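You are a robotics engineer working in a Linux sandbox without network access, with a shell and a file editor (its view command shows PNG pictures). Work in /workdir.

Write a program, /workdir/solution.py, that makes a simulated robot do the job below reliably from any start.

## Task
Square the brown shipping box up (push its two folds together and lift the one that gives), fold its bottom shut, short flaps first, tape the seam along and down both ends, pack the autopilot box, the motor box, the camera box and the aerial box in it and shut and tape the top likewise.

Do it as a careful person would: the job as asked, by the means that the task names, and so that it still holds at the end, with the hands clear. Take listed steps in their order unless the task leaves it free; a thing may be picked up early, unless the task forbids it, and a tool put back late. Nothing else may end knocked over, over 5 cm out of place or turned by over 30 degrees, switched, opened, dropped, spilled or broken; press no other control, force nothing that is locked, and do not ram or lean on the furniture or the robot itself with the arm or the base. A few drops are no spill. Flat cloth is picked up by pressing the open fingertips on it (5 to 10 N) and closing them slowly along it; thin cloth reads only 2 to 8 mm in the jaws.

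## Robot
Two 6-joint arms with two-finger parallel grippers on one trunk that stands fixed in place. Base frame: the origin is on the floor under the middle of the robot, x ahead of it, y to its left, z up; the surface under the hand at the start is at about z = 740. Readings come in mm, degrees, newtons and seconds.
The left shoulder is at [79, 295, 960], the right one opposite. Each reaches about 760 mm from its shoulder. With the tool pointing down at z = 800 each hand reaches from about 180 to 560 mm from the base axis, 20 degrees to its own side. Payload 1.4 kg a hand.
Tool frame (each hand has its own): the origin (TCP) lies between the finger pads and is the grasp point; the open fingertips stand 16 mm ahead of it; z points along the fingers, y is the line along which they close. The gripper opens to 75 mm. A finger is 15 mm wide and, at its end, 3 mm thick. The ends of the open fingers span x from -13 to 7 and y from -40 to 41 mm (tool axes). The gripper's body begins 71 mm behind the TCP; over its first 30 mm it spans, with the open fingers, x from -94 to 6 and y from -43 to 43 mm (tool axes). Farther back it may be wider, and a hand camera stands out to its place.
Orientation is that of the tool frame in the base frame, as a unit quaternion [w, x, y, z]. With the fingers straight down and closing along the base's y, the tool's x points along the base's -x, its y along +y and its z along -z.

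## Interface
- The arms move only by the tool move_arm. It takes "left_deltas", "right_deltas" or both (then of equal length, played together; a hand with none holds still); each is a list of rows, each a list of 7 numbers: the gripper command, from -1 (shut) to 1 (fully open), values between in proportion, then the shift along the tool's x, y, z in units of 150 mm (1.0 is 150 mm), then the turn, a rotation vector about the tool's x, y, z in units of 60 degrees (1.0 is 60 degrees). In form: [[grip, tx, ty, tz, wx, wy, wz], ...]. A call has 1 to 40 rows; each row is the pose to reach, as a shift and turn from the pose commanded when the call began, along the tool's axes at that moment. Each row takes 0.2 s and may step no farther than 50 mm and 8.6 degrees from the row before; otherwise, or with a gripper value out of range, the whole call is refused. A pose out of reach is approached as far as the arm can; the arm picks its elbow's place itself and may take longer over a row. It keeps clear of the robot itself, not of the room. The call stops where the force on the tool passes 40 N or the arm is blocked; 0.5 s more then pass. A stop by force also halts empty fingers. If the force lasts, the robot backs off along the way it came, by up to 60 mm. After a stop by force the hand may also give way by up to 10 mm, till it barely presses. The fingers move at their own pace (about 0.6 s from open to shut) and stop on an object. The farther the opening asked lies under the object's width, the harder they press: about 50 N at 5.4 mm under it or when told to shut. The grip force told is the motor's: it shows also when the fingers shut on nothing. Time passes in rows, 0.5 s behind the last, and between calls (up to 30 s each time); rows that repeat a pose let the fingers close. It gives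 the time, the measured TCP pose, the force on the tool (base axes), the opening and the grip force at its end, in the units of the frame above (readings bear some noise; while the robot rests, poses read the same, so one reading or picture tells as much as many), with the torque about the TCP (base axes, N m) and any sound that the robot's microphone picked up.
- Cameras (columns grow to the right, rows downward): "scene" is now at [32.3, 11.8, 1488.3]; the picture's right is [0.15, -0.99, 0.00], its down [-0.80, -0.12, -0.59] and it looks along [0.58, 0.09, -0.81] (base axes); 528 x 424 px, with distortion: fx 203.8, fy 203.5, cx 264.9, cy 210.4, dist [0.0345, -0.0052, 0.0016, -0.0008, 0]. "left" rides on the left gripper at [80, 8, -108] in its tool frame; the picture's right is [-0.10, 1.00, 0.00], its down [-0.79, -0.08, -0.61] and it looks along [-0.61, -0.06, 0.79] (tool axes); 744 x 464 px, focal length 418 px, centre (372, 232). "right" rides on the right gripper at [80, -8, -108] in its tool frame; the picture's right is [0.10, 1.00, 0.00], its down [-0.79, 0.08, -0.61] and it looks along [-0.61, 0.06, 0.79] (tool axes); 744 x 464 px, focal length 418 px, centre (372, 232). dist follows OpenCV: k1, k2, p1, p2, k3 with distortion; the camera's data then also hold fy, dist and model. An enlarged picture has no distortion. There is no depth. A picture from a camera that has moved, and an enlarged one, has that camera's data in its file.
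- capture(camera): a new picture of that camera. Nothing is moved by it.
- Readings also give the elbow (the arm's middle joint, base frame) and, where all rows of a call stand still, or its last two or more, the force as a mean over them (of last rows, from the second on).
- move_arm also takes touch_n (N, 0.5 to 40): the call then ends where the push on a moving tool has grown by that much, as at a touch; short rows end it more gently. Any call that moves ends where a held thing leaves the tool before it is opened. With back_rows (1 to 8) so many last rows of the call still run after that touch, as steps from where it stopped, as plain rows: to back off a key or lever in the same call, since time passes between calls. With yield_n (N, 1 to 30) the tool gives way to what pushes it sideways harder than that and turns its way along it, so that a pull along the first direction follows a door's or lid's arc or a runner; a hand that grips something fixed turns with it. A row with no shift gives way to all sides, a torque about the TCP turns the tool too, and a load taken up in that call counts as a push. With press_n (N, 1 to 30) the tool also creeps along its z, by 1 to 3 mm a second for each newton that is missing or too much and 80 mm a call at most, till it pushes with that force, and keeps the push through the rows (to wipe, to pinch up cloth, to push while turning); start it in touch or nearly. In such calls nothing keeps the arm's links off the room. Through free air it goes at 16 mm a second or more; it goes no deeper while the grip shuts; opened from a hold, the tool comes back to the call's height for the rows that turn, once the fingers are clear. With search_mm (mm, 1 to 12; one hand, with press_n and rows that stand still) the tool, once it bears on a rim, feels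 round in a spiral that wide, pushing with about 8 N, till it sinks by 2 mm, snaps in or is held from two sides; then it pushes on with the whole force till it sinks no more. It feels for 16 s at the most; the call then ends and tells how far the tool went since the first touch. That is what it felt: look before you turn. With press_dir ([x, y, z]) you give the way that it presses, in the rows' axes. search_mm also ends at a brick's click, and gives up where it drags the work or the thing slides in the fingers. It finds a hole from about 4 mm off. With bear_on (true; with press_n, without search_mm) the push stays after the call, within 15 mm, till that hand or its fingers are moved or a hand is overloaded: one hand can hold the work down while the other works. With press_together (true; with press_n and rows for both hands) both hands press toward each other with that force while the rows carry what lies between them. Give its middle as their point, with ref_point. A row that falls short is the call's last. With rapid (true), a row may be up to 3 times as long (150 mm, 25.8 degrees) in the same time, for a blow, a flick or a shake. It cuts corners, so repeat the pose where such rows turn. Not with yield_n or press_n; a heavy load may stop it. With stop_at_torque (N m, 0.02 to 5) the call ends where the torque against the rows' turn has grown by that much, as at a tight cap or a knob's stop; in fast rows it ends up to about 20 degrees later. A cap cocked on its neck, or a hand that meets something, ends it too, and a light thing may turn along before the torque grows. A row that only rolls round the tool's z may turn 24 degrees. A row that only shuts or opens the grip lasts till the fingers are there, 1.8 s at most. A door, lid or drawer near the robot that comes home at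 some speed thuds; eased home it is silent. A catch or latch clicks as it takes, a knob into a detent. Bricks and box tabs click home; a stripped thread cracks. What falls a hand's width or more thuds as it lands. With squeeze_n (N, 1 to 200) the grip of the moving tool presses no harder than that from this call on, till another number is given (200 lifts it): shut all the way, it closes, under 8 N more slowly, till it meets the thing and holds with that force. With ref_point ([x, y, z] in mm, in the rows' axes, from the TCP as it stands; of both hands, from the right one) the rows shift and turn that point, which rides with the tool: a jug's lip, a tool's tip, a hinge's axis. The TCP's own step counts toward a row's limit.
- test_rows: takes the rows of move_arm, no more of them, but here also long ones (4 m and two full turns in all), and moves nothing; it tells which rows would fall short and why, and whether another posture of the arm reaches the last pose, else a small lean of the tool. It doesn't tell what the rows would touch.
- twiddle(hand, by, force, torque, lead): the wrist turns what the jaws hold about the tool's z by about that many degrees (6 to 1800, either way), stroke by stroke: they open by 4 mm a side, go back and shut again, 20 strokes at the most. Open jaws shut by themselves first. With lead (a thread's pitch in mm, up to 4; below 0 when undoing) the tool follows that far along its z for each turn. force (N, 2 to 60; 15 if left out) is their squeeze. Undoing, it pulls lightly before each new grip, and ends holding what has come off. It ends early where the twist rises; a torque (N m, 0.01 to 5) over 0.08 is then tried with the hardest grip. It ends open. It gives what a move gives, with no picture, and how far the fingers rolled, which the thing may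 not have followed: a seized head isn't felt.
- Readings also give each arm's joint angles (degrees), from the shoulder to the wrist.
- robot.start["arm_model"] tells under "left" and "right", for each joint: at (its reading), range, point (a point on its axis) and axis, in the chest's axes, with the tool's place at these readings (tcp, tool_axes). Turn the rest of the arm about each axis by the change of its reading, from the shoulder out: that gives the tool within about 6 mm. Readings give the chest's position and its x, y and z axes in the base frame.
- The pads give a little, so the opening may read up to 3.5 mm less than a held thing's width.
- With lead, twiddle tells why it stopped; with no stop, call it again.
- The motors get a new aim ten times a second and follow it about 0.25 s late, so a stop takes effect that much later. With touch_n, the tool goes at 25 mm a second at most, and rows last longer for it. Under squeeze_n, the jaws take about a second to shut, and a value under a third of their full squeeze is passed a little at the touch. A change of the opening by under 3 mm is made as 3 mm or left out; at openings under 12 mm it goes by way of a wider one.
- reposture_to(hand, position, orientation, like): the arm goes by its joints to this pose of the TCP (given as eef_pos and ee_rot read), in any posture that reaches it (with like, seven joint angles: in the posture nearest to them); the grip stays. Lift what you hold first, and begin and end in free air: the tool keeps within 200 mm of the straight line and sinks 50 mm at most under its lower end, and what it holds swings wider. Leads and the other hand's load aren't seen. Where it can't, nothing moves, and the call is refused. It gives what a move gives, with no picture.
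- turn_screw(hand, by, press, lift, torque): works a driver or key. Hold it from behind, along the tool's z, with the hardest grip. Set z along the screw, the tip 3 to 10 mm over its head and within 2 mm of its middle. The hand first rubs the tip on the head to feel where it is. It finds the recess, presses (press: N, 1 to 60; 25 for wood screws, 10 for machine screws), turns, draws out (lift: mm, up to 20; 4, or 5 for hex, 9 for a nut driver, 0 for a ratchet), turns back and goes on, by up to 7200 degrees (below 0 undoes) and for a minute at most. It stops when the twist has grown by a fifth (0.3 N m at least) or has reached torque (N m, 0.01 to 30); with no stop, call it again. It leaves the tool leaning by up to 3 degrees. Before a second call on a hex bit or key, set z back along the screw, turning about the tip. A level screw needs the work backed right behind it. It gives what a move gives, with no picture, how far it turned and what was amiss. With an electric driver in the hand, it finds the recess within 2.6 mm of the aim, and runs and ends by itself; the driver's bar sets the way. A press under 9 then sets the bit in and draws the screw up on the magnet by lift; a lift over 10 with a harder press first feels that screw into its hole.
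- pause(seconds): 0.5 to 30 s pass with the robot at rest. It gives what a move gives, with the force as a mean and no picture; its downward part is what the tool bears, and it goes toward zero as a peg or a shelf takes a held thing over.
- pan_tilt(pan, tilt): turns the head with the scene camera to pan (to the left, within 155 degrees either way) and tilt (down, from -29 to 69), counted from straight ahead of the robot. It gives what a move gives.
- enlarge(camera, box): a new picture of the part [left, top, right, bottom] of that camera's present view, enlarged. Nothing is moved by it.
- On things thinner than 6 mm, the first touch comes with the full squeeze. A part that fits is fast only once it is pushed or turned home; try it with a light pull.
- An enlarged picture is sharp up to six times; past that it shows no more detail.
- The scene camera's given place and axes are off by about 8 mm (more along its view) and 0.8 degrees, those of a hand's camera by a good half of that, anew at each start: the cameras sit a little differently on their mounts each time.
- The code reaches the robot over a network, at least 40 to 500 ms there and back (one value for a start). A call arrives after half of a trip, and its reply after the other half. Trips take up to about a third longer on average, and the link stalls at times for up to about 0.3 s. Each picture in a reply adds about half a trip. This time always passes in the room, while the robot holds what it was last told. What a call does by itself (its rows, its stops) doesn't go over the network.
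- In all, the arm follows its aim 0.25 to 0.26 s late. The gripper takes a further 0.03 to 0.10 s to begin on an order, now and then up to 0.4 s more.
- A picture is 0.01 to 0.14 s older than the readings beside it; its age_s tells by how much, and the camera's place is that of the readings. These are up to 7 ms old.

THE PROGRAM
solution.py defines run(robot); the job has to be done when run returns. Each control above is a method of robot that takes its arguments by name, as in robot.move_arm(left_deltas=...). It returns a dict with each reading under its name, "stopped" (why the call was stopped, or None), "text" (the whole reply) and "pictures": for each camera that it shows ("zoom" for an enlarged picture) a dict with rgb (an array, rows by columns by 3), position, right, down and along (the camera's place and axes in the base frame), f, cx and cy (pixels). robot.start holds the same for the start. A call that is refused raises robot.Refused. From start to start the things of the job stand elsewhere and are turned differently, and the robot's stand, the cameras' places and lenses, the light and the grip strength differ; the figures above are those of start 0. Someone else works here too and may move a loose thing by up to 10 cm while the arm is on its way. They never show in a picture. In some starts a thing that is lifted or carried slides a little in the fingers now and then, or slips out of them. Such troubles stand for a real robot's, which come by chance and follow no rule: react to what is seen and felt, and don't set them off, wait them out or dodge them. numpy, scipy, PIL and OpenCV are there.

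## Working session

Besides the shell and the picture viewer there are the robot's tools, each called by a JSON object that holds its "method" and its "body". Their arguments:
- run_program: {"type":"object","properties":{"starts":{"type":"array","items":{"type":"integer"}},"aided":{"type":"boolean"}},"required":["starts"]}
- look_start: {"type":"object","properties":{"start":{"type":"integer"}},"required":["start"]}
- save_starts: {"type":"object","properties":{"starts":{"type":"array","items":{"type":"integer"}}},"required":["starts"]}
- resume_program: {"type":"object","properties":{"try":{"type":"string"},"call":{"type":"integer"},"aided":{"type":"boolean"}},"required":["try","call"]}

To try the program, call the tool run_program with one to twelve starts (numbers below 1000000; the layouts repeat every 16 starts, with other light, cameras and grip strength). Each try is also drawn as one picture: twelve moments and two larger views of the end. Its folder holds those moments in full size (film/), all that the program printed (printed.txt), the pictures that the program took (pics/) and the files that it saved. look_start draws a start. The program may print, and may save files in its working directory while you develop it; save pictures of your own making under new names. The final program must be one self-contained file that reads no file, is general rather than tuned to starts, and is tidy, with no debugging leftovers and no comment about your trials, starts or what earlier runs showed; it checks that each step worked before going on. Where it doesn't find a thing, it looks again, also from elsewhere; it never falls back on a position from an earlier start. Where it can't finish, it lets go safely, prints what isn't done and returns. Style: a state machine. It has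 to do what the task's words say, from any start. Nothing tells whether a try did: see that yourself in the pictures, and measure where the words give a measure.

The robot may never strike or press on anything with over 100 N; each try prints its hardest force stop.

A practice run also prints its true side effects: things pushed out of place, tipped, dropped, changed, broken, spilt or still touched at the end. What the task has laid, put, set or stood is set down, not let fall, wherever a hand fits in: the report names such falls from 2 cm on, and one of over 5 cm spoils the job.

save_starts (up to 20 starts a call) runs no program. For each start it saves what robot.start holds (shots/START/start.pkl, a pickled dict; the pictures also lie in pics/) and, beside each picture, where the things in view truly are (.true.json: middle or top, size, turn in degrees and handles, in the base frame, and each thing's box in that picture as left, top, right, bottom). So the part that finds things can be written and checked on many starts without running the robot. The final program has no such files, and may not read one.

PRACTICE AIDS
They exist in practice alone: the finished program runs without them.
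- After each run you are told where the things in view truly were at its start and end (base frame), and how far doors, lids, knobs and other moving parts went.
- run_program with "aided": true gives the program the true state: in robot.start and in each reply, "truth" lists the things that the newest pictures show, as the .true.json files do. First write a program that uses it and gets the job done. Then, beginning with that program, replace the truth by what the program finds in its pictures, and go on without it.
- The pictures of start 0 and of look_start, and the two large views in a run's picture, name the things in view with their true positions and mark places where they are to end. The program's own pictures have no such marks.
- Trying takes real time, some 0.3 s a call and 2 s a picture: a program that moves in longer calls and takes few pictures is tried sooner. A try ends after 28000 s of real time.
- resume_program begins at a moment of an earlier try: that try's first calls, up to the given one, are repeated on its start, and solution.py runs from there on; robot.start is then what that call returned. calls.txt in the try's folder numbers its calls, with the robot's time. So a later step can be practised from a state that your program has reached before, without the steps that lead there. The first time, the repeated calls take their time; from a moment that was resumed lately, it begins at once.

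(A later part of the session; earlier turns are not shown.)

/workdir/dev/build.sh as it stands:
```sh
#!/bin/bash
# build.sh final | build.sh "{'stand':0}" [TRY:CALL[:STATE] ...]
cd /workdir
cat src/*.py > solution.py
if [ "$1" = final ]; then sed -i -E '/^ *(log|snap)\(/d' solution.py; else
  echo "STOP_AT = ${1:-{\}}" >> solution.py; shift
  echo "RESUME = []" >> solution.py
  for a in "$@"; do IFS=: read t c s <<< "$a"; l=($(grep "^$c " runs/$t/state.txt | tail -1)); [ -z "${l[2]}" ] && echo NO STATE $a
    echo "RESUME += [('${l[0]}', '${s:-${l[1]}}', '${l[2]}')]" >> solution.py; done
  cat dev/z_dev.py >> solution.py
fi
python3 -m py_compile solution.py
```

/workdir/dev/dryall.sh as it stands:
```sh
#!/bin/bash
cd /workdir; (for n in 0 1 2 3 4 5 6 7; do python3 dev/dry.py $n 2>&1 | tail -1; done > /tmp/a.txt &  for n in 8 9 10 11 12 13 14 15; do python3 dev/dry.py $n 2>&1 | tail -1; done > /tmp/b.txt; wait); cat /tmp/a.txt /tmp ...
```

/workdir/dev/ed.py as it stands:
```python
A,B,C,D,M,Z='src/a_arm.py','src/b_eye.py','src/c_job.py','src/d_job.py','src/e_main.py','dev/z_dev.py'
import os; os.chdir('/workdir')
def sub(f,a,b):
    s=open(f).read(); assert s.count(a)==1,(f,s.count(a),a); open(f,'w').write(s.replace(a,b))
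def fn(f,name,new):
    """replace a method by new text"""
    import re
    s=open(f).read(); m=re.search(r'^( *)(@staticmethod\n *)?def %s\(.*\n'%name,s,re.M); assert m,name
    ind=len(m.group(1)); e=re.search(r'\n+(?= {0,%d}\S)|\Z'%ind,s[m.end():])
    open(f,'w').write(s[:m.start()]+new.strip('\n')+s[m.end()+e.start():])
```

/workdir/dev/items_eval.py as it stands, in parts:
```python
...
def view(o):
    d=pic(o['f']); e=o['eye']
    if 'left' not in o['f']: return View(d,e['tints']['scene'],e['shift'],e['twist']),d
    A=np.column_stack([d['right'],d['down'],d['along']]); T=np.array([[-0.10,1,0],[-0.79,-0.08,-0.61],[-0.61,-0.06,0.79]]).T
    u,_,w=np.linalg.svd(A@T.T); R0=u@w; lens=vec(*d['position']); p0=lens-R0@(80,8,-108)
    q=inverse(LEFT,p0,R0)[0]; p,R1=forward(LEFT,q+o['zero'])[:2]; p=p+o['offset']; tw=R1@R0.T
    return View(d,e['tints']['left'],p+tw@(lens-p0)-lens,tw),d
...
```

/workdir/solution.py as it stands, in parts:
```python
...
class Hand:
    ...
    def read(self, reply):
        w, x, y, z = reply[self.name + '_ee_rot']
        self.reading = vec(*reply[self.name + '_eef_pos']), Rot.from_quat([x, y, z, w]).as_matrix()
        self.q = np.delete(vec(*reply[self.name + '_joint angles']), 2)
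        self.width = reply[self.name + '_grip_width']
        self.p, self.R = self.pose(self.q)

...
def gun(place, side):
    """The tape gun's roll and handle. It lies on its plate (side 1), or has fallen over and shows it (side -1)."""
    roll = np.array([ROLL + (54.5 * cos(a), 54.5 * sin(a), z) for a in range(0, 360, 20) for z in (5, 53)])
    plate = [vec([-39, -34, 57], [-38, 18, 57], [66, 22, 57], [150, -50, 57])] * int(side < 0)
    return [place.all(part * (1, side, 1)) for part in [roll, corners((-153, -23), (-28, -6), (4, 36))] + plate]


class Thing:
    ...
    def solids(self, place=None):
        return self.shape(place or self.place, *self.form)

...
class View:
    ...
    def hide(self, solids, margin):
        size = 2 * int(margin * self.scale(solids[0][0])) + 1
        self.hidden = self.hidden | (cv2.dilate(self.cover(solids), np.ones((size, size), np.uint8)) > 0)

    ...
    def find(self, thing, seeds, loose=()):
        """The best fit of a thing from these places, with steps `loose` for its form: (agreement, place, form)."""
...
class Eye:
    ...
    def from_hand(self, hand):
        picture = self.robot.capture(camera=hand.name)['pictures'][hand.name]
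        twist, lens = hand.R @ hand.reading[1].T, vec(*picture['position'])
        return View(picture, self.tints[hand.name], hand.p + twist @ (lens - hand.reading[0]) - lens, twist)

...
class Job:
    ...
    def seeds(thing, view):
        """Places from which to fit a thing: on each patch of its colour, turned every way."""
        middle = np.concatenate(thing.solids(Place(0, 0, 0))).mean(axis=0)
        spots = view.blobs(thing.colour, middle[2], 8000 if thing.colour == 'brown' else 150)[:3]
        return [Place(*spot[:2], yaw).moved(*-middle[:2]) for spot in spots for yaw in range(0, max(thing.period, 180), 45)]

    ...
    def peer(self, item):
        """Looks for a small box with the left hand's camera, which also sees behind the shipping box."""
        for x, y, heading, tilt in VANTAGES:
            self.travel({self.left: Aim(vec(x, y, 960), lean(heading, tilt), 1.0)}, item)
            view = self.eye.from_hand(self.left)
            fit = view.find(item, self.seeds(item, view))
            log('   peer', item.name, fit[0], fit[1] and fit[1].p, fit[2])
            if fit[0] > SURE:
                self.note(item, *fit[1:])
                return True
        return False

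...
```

View /workdir/mont.png

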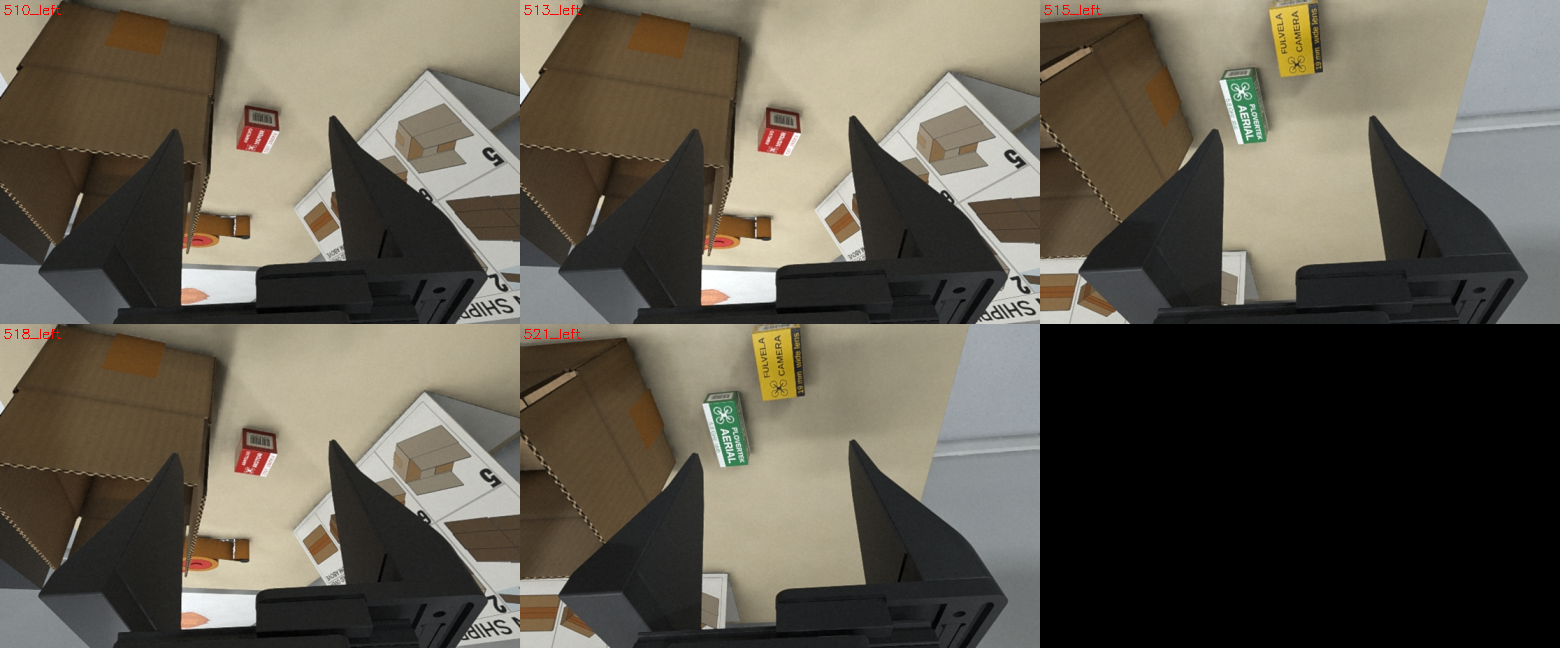

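```bash
cd /workdir; python3 - <<'E'
exec(open('/workdir/dev/ed.py').read())
sub(C,"""            view = self.eye.from_hand(self.left)
            fit = view.find(item, self.seeds(item, view))
""","""            view = self.eye.from_hand(self.left)
            view.hide(self.gun.solids(), 10)
            fit = view.find(item, self.seeds(item, view))
""")
E
cp -r src bak/src_0745; dev/build.sh "{}"; (SEED=2 Z=1 timeout 500 dev/dryall.sh) 2>&1 | cut -c1-120 | tr '\n' ';'; dev/build.sh final; echo; grep -n "DEV\|log(\|snap(" solution.py; python3 -m pyflakes solution.py 2>&1 | head; wc solution.py; awk 'length>135' solution.py | wc -l; sed -n '1,/^class Rig/p' solution.py
```

```text
0 cpu11 t815 c4 d2 p6 finish ;1 cpu11 t840 c5 d3 p5 finish ;2 cpu10 t825 c5 d2 p5 finish ;3 cpu10 t797 c4 d2 p5 finish ;4 cpu10 t773 c3 d2 p5 finish ;5 cpu10 t799 c3 d2 p6 finish ;6 cpu10 t821 c5 d2 p5 finish ;7 cpu10 t822 c4 d2 p6 finish ;8 cpu10 t771 c2 d2 p6 finish ;9 cpu13 t849 c5 d2 p6 finish ;10 cpu9 t808 c4 d3 p5 finish ;11 cpu14 t835 c6 d2 p5 finish ;12 cpu9 t751 c2 d2 p5 finish ;13 cpu14 t836 c4 d2 p7 finish ;14 cpu10 t829 c4 d2 p6 finish ;15 cpu11 t811 c4 d2 p6 finish ;
591:    logs = np.log(cv2.GaussianBlur(np.asarray(rgb, np.float32), (0, 0), 0.8) + 6)
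python3.13: No module named pyflakes
  2093  12921 106016 solution.py
1
"""Squares up a flat shipping box, shuts and tapes its bottom, packs four small boxes and shuts and tapes its top."""
import re
from collections import Counter
from contextlib import suppress
from copy import copy
from functools import partial
from itertools import islice, product

import cv2
import numpy as np
from scipy.optimize import least_squares
from scipy.spatial.transform import Rotation as Rot


class Trouble(Exception):
    """A step cannot be done as planned."""


class Moved(Trouble):
    """A thing is no longer where it was seen."""


# ---------------------------------------------------------------- geometry (mm, degrees, newtons)

UP = np.array([0.0, 0.0, 1.0])


def vec(*values):
    return np.array(values, float)


def unit(v):
    return np.asarray(v, float) / np.linalg.norm(v)


def sin(deg):
    return np.sin(np.radians(deg))


def cos(deg):
    return np.cos(np.radians(deg))


def rx(deg):
    return vec([1, 0, 0], [0, cos(deg), -sin(deg)], [0, sin(deg), cos(deg)])


def ry(deg):
    return vec([cos(deg), 0, sin(deg)], [0, 1, 0], [-sin(deg), 0, cos(deg)])


def rz(deg):
    return vec([cos(deg), -sin(deg), 0], [sin(deg), cos(deg), 0], [0, 0, 1])


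def bearing(v):
    return np.degrees(np.arctan2(v[1], v[0]))


def wrap(deg, period=360):
    return (deg + period / 2) % period - period / 2


def corners(xs, ys, zs):
    return np.array([(x, y, z) for x in xs for y in ys for z in zs], float)


def grid(xs, ys, z):
    return corners(xs, ys, (z,)).reshape(len(xs), len(ys), 3)


TABLE = 740.0
DOWN = np.diag([-1.0, 1.0, -1.0])


class Place:
    """Where a thing stands on the table and how it is turned."""

    def __init__(self, x, y, yaw):
        self.x, self.y, self.yaw = x, y, yaw
        self.p, self.R = vec(x, y, TABLE), rz(yaw)

    def at(self, *point):
        return self.p + self.R @ point

    def all(self, points):
        return self.p + points @ self.R.T

    def local(self, points):
        return (points - self.p) @ self.R

    def moved(self, u, v, turn=0.0):
        return Place(*self.at(u, v, 0)[:2], self.yaw + turn)

    def toward(self, other, share):
        return Place(*(self.p + (other.p - self.p) * share)[:2], self.yaw + wrap(other.yaw - self.yaw) * share)

    def near(self, other, mm, deg):
        return np.linalg.norm(self.p - other.p) < mm and abs(wrap(self.yaw - other.yaw)) < deg


class Block:
    """The room that solids (arrays of points) take up, as an upright cuboid turned like a place."""

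    def __init__(self, place, solids):
        points = place.local(np.concatenate(solids))
        self.place, self.low, self.high = place, points.min(axis=0), points.max(axis=0)

    def distance(self, points):
        local = self.place.local(points)
        return np.linalg.norm(np.maximum(np.maximum(self.low - local, local - self.high), 0), axis=-1)


def lean(heading, tilt, side=0.0):
    """A tool that points down, but by `tilt` toward the heading and by `side` to the left of it."""
    return rz(heading) @ rx(side) @ ry(-tilt) @ DOWN


# ---------------------------------------------------------------- the arms

LEFT, RIGHT = 1, -1
LIMITS = vec([-148, 173], [-88, 118], [2, 175], [-88, 88], [2, 178], [-118, 118])
STIFFNESS = vec(80, 80, 80, 10, 10, 10)
FRICTION = vec(0.23, 0.55, 0.38, 0.28, 0.32, 0.28)
MOST_BEND, MOST_GROWTH = 126.0, 27.0
FLANGE = vec([0, 0, 1], [0, 1, 0], [-1, 0, 0])
WRIST_TO_TCP = vec(44, 0, 166.3)
TIP, CORNER = vec(0, 0, 16), vec(7, 0, 16)
LENS = vec(80, 0, -108)
GRIPPER = vec([-46, 0, -100, 48], [-44, 0, -160, 44], [25, 0, -120, 28], [80, 0, -108, 29])
FINGER = vec([-3, 2, 10, 6], [-11, 7, -10, 12], [-22, 11, -33, 17], [-38, 14, -55, 22])


def arm_base(side):
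    return vec(60, 300 * side, 960)


def forward(side, q):
    """The tool's position and axes at these joint angles, and the points and axes of the six joints."""
    R0 = rz(-side * q[0])
    shoulder = arm_base(side) + R0 @ [20, 0, 0]
    elbow = shoulder + R0 @ ry(q[1]) @ [0, 0, 264]
    wrist = elbow + R0 @ ry(q[1] + q[2] - 90) @ [245, 0, 60]
    R3 = R0 @ ry(q[1] + q[2] + q[3] - 90)
    swivel = wrist + R3 @ [74, 0, 0]
    R = R3 @ rz(side * (q[4] - 90)) @ rx(-side * q[5]) @ FLANGE
    points = np.array([arm_base(side), shoulder, elbow, wrist, swivel, swivel])
    axes = np.array([-side * UP, R0[:, 1], R0[:, 1], R0[:, 1], side * R3[:, 2], -side * R[:, 2]])
    return swivel + R @ WRIST_TO_TCP, R, points, axes


def inverse(side, p, R):
    """The joint angles for a pose, and how much farther the arm could stretch."""
    w = p - R @ WRIST_TO_TCP - arm_base(side)
    L = rz(-bearing(w)) @ R @ FLANGE.T
    swivel = np.degrees(np.arcsin(np.clip(L[1, 0], -1, 1)))
    pitch = wrap(bearing((L[0, 0], -L[2, 0])) - 60) + 60
    M = rz(-swivel) @ ry(-pitch) @ L
    out, up = np.hypot(w[0], w[1]) - 20 - 74 * cos(pitch), w[2] + 74 * sin(pitch)
    a, b, span = 264.0, np.hypot(245, 60), np.hypot(out, up)
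    d = np.clip(span, 15.0, a + b - 0.01)
    bend = 180 - np.degrees(np.arccos((a * a + b * b - d * d) / (2 * a * b)))
    q2 = bearing((up, out)) - np.degrees(np.arccos((a * a + d * d - b * b) / (2 * a * d)))
    q3 = bend + bearing((245, 60))
    q = vec(-side * bearing(w), q2, q3, pitch - q2 - q3 + 90, 90 + side * swivel, -side * bearing(M[1:, 1]))
    return q, a + b - 2 - span


def plate_room(side, q):
    """How far the gripper, its camera and the wrist keep from the plate that carries the arms."""
    p, R, joints, _ = forward(side, q)
    parts = [(p + R @ LENS, 30), (p + R @ (-80, 0, -85), 46), (joints[3], 46), (joints[4], 34)]
    return min(np.hypot(max(c[0] - 165, 0), max(c[2] - 857, 0)) - r for c, r in parts)


class Aim:
    """A pose of a hand, its grip command, and the push that it gives there at a point of the tool."""

    def __init__(self, p=None, R=None, grip=None, push=(0, 0, 0), at=TIP):
        self.p, self.R, self.grip, self.push, self.at = p, R, grip, vec(*push), at

    def after(self, last):
        p, R, grip = (b if a is None else a for a, b in zip((self.p, self.R, self.grip), (last.p, last.R, last.grip)))
        return Aim(p, R, grip, self.push, self.at)

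    def point(self):
        return self.p + self.R @ self.at

    def shifted(self, by, grip=None, push=(0, 0, 0)):
        return Aim(self.p + by, self.R, self.grip if grip is None else grip, push, self.at)

    def back(self, mm, grip=None):
        return self.shifted(-mm * self.R[:, 2], grip)

    def wrench(self):
        return np.r_[self.push, np.cross(self.R @ self.at / 1000, self.push)]


SHUT = -1.0


def gap(mm):
    """The grip command for an opening."""
    return min(mm / 37.5 - 1, 1.0)


def point_aim(point, R, grip=SHUT, push=(0, 0, 0), at=TIP):
    return Aim(point - R @ at, R, grip, push, at)


class Hand:
    """What a hand reads and is told. Its aims are true poses: its joints read off by `zero`, its place by `offset`."""

    def __init__(self, name, side, reply):
        self.name, self.side = name, side
        self.zero, self.offset = np.zeros(6), np.zeros(3)
        self.bear()
        self.read(reply)
        self.rest(gap(self.width), self.reading)

    def bear(self, weight=0.0, at=(0, 0, 0), bulk=()):
        """Notes what the hand holds: its weight, where that acts, and balls (x, y, z, radius) round it."""
        self.weight, self.weight_at, self.bulk = weight, vec(*at), np.reshape(bulk, (-1, 4))

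    def read(self, reply):
        w, x, y, z = reply[self.name + '_ee_rot']
        self.reading = vec(*reply[self.name + '_eef_pos']), Rot.from_quat([x, y, z, w]).as_matrix()
        self.q = np.delete(vec(*reply[self.name + '_joint angles']), 2)
        self.width = reply[self.name + '_grip_width']
        self.p, self.R = self.pose(self.q)

    def adjust(self, zero, offset):
        q = self.joints(self.aim.p, self.aim.R)
        self.zero, self.offset = zero, offset
        (self.p, self.R), self.aim = self.pose(self.q), self.posed(q, self.aim.grip)

    def pose(self, q):
        p, R = forward(self.side, q + self.zero)[:2]
        return p + self.offset, R

    def rest(self, grip, sent):
        """Makes the hand aim where it is, given the pose that it was last sent to."""
        self.sent, self.aim = sent, Aim(self.p, self.R, grip)
        self.lead, self.bias, self.bend = np.zeros(6), np.zeros(6), 0.0

    def point(self, at=TIP):
        return self.p + self.R @ at

    def error(self):
        return self.point(self.aim.at) - self.aim.point()

    def joints(self, p, R):
        return inverse(self.side, p - self.offset, R)[0] - self.zero

    def margins(self, aim):
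        """The margins of an aim to the joints' limits, to full stretch and to the plate. Below 0 it is out of reach."""
        q, stretch = inverse(self.side, aim.p - self.offset, aim.R)
        q = q - self.zero
        return np.r_[q - LIMITS[:, 0], LIMITS[:, 1] - q, stretch / 5, plate_room(self.side, q)]

    def leeway(self, *aims):
        return min(self.margins(aim).min() for aim in aims)

    def reachable(self, aim):
        """The aim, with the tool leaning a little about its point if that brings it within reach."""
        def leant(turn):
            return point_aim(aim.point(), Rot.from_rotvec(np.radians(turn)).as_matrix() @ aim.R, aim.grip, aim.push, aim.at)

        if self.leeway(aim) > 1:
            return aim
        turn = least_squares(lambda t: np.r_[t, 10 * np.minimum(self.margins(leant(t)) - 1.5, 0)], np.zeros(3)).x
        return leant(turn) if np.linalg.norm(turn) < 20 else aim

    def azimuth(self, point):
        return bearing(point - arm_base(self.side))

    def posed(self, q, grip=None):
        return Aim(*self.pose(q), grip)

    def balls(self, aim):
        """Balls round the hand, its forearm and its load: their centres and radii."""
        finger = FINGER + (0, 18.75 * (1 + (self.aim.grip if aim.grip is None else aim.grip)), 0, 0)
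        parts = np.r_[GRIPPER, finger, finger * (1, -1, 1, 1), self.bulk]
        elbow, wrist, swivel = forward(self.side, self.joints(aim.p, aim.R) + self.zero)[2][2:5] + self.offset
        arm = [swivel, wrist, wrist + (elbow - wrist) / 3, wrist + (elbow - wrist) / 1.5]
        return np.r_[aim.p + parts[:, :3] @ aim.R.T, arm], np.r_[parts[:, 3], 42, 45, 42, 42]

    def room(self, aim, blocks, others=()):
        """How far the hand keeps from the table, from each block, and from each other set of balls."""
        centres, radii = self.balls(aim)
        gaps = [centres[:, 2] - TABLE] + [block.distance(centres) for block in blocks]
        gaps += [np.min(np.linalg.norm(centres[:, None] - c, axis=2) - r, axis=1) for c, r in others]
        return np.min(np.array(gaps) - radii, axis=1)

    def route(self, aim, blocks, others):
        """Three aims between which the joints can swing to an aim, raising the arm as far as things in the way need."""
        q0, q1 = self.joints(self.aim.p, self.aim.R), self.joints(aim.p, aim.R)
        need = np.minimum(20, np.minimum(self.room(self.aim, blocks, others), self.room(aim, blocks, others)) - 3)
        least, best = min(self.leeway(self.aim), 0.0) - 0.4, (-np.inf, None)
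        raises = [vec(0, -up, fold, 0, 0, 0) for up, fold in ((0, 0), (10, 0), (22, 0), (22, 14), (38, 0), (45, 22))]
        for a, b in sorted(product(raises, raises), key=lambda pair: np.abs(pair).sum()):
            stops = [q0, q0 + a, q1 + b, q1]
            way = [q for u, v in zip(stops, stops[1:]) for q in np.linspace(u, v, int(np.abs(v - u).max() / 5) + 2)]
            aims = [self.posed(q, aim.grip) for q in way]
            if self.leeway(*aims) > least and all(np.allclose(self.joints(m.p, m.R), q, atol=1) for m, q in zip(aims, way)):
                spare = min(np.min(self.room(m, blocks, others) - need) for m in aims)
                best = max(best, (spare, stops), key=lambda b: b[0])
                if spare >= 0:
                    break
        if best[0] < -18:
            raise Trouble('the %s hand finds no way to %s' % (self.name, np.round(aim.p)))
        return [self.posed(best[1][1]), self.posed(best[1][2], aim.grip), aim]

    def way(self, start, end, swing=False):
        """The pose at each share of a leg: on a straight line, or with the joints turning evenly."""
        if swing:
            q0, q1 = self.joints(start.p, start.R), self.joints(end.p, end.R)
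            return lambda share: self.pose(q0 + (q1 - q0) * share)
        turn = Rot.from_matrix(start.R.T @ end.R).as_rotvec()
        a, b = start.p + start.R @ end.at, end.point()

        def straight(share):
            R = start.R @ Rot.from_rotvec(turn * share).as_matrix()
            return a + (b - a) * share - R @ end.at, R
        return straight

    def command(self, q, wrench):
        """The pose to ask for, and how far off it lies, for the soft joints to give (most of) a wrench at q."""
        p, R, points, axes = forward(self.side, q + self.zero)
        unbent, room = forward(self.side, q)[0], min(plate_room(self.side, q) / 2, 16)
        for share in np.arange(1.0, 0.0, -0.03):
            force = share * wrench[:3] + UP * self.weight
            torque = share * wrench[3:] + np.cross(R @ self.weight_at / 1000, UP) * self.weight
            load = np.sum(axes * (torque + np.cross((p - points) / 1000, force)), axis=1)
            asked = np.clip(q + np.degrees(load / STIFFNESS) + self.lead + self.bias, LIMITS[:, 0] + 0.3, LIMITS[:, 1] - 0.3)
            asked[2] = max(asked[2], 20.0)
            pose = forward(self.side, asked)[:2]
            bend = np.linalg.norm(pose[0] - unbent)
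            if bend < min(MOST_BEND, 34 + 5.1 * np.linalg.norm(force)) and plate_room(self.side, asked) > room:
                break
        return pose + (bend,)

    def correct(self, gain=0.8, most=6.0):
        """Adds what the hand still lacks of its aim to its command, up to a push of about `most` newtons."""
        bias = self.bias + gain * (self.joints(self.aim.p, self.aim.R) - self.q)
        self.bias = bias / max(1.0, np.max(np.abs(bias) / (most * vec(0.3, 0.3, 0.3, 1.2, 1.0, 0.6))))


def rows_needed(poses, step):
    """How many rows a list of evenly spaced poses takes."""
    pace = max(max(np.linalg.norm(b[0] - a[0]) / step, np.degrees(Rot.from_matrix(a[1].T @ b[1]).magnitude()) / 7.5)
               for a, b in zip(poses, poses[1:]))
    return max(1, int(np.ceil((len(poses) - 1) * pace)))


FELL_SHORT = re.compile(r'(left|right) hand out of reach.*?row (\d+).*?short by ([\d.]+) mm')


class Leg:
    """A stretch of motion: aims by hand, its least number of rows, its longest step, and whether the joints swing."""

    def __init__(self, aims, rows=1, step=40.0, swing=False):
        self.aims, self.rows, self.step, self.swing = aims, rows, step, swing


class Rig:
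```

```bash
cd /workdir; cat > dev/unused.py <<'E'
import ast,re,collections
s=open('/workdir/solution.py').read(); t=ast.parse(s)
c=collections.Counter(re.findall(r'[A-Za-z_]\w*',s))
names={n.name for n in ast.walk(t) if isinstance(n,(ast.FunctionDef,ast.ClassDef))}|{n.id for n in ast.walk(t) if isinstance(n,ast.Name)}|{n.attr for n in ast.walk(t) if isinstance(n,ast.Attribute) and isinstance(n.ctx,ast.Store)}|{a.asname or a.name for n in ast.walk(t) if isinstance(n,(ast.Import,ast.ImportFrom)) for a in n.names}
import builtins
print('once:',[n for n in names if c[n]<2 and not hasattr(builtins,n)])
for f in ast.walk(t):
    if isinstance(f,ast.FunctionDef):
        st={n.id for n in ast.walk(f) if isinstance(n,ast.Name) and isinstance(n.ctx,ast.Store)}|{a.arg for a in f.args.args}
        ld={n.id for n in ast.walk(f) if isinstance(n,ast.Name) and isinstance(n.ctx,ast.Load)}
        u=st-ld-{'_','self'}
        if u: print(f.name,u)
E
python3 dev/unused.py; cp solution.py bak/solution_108.py
```

```text
once: []
```

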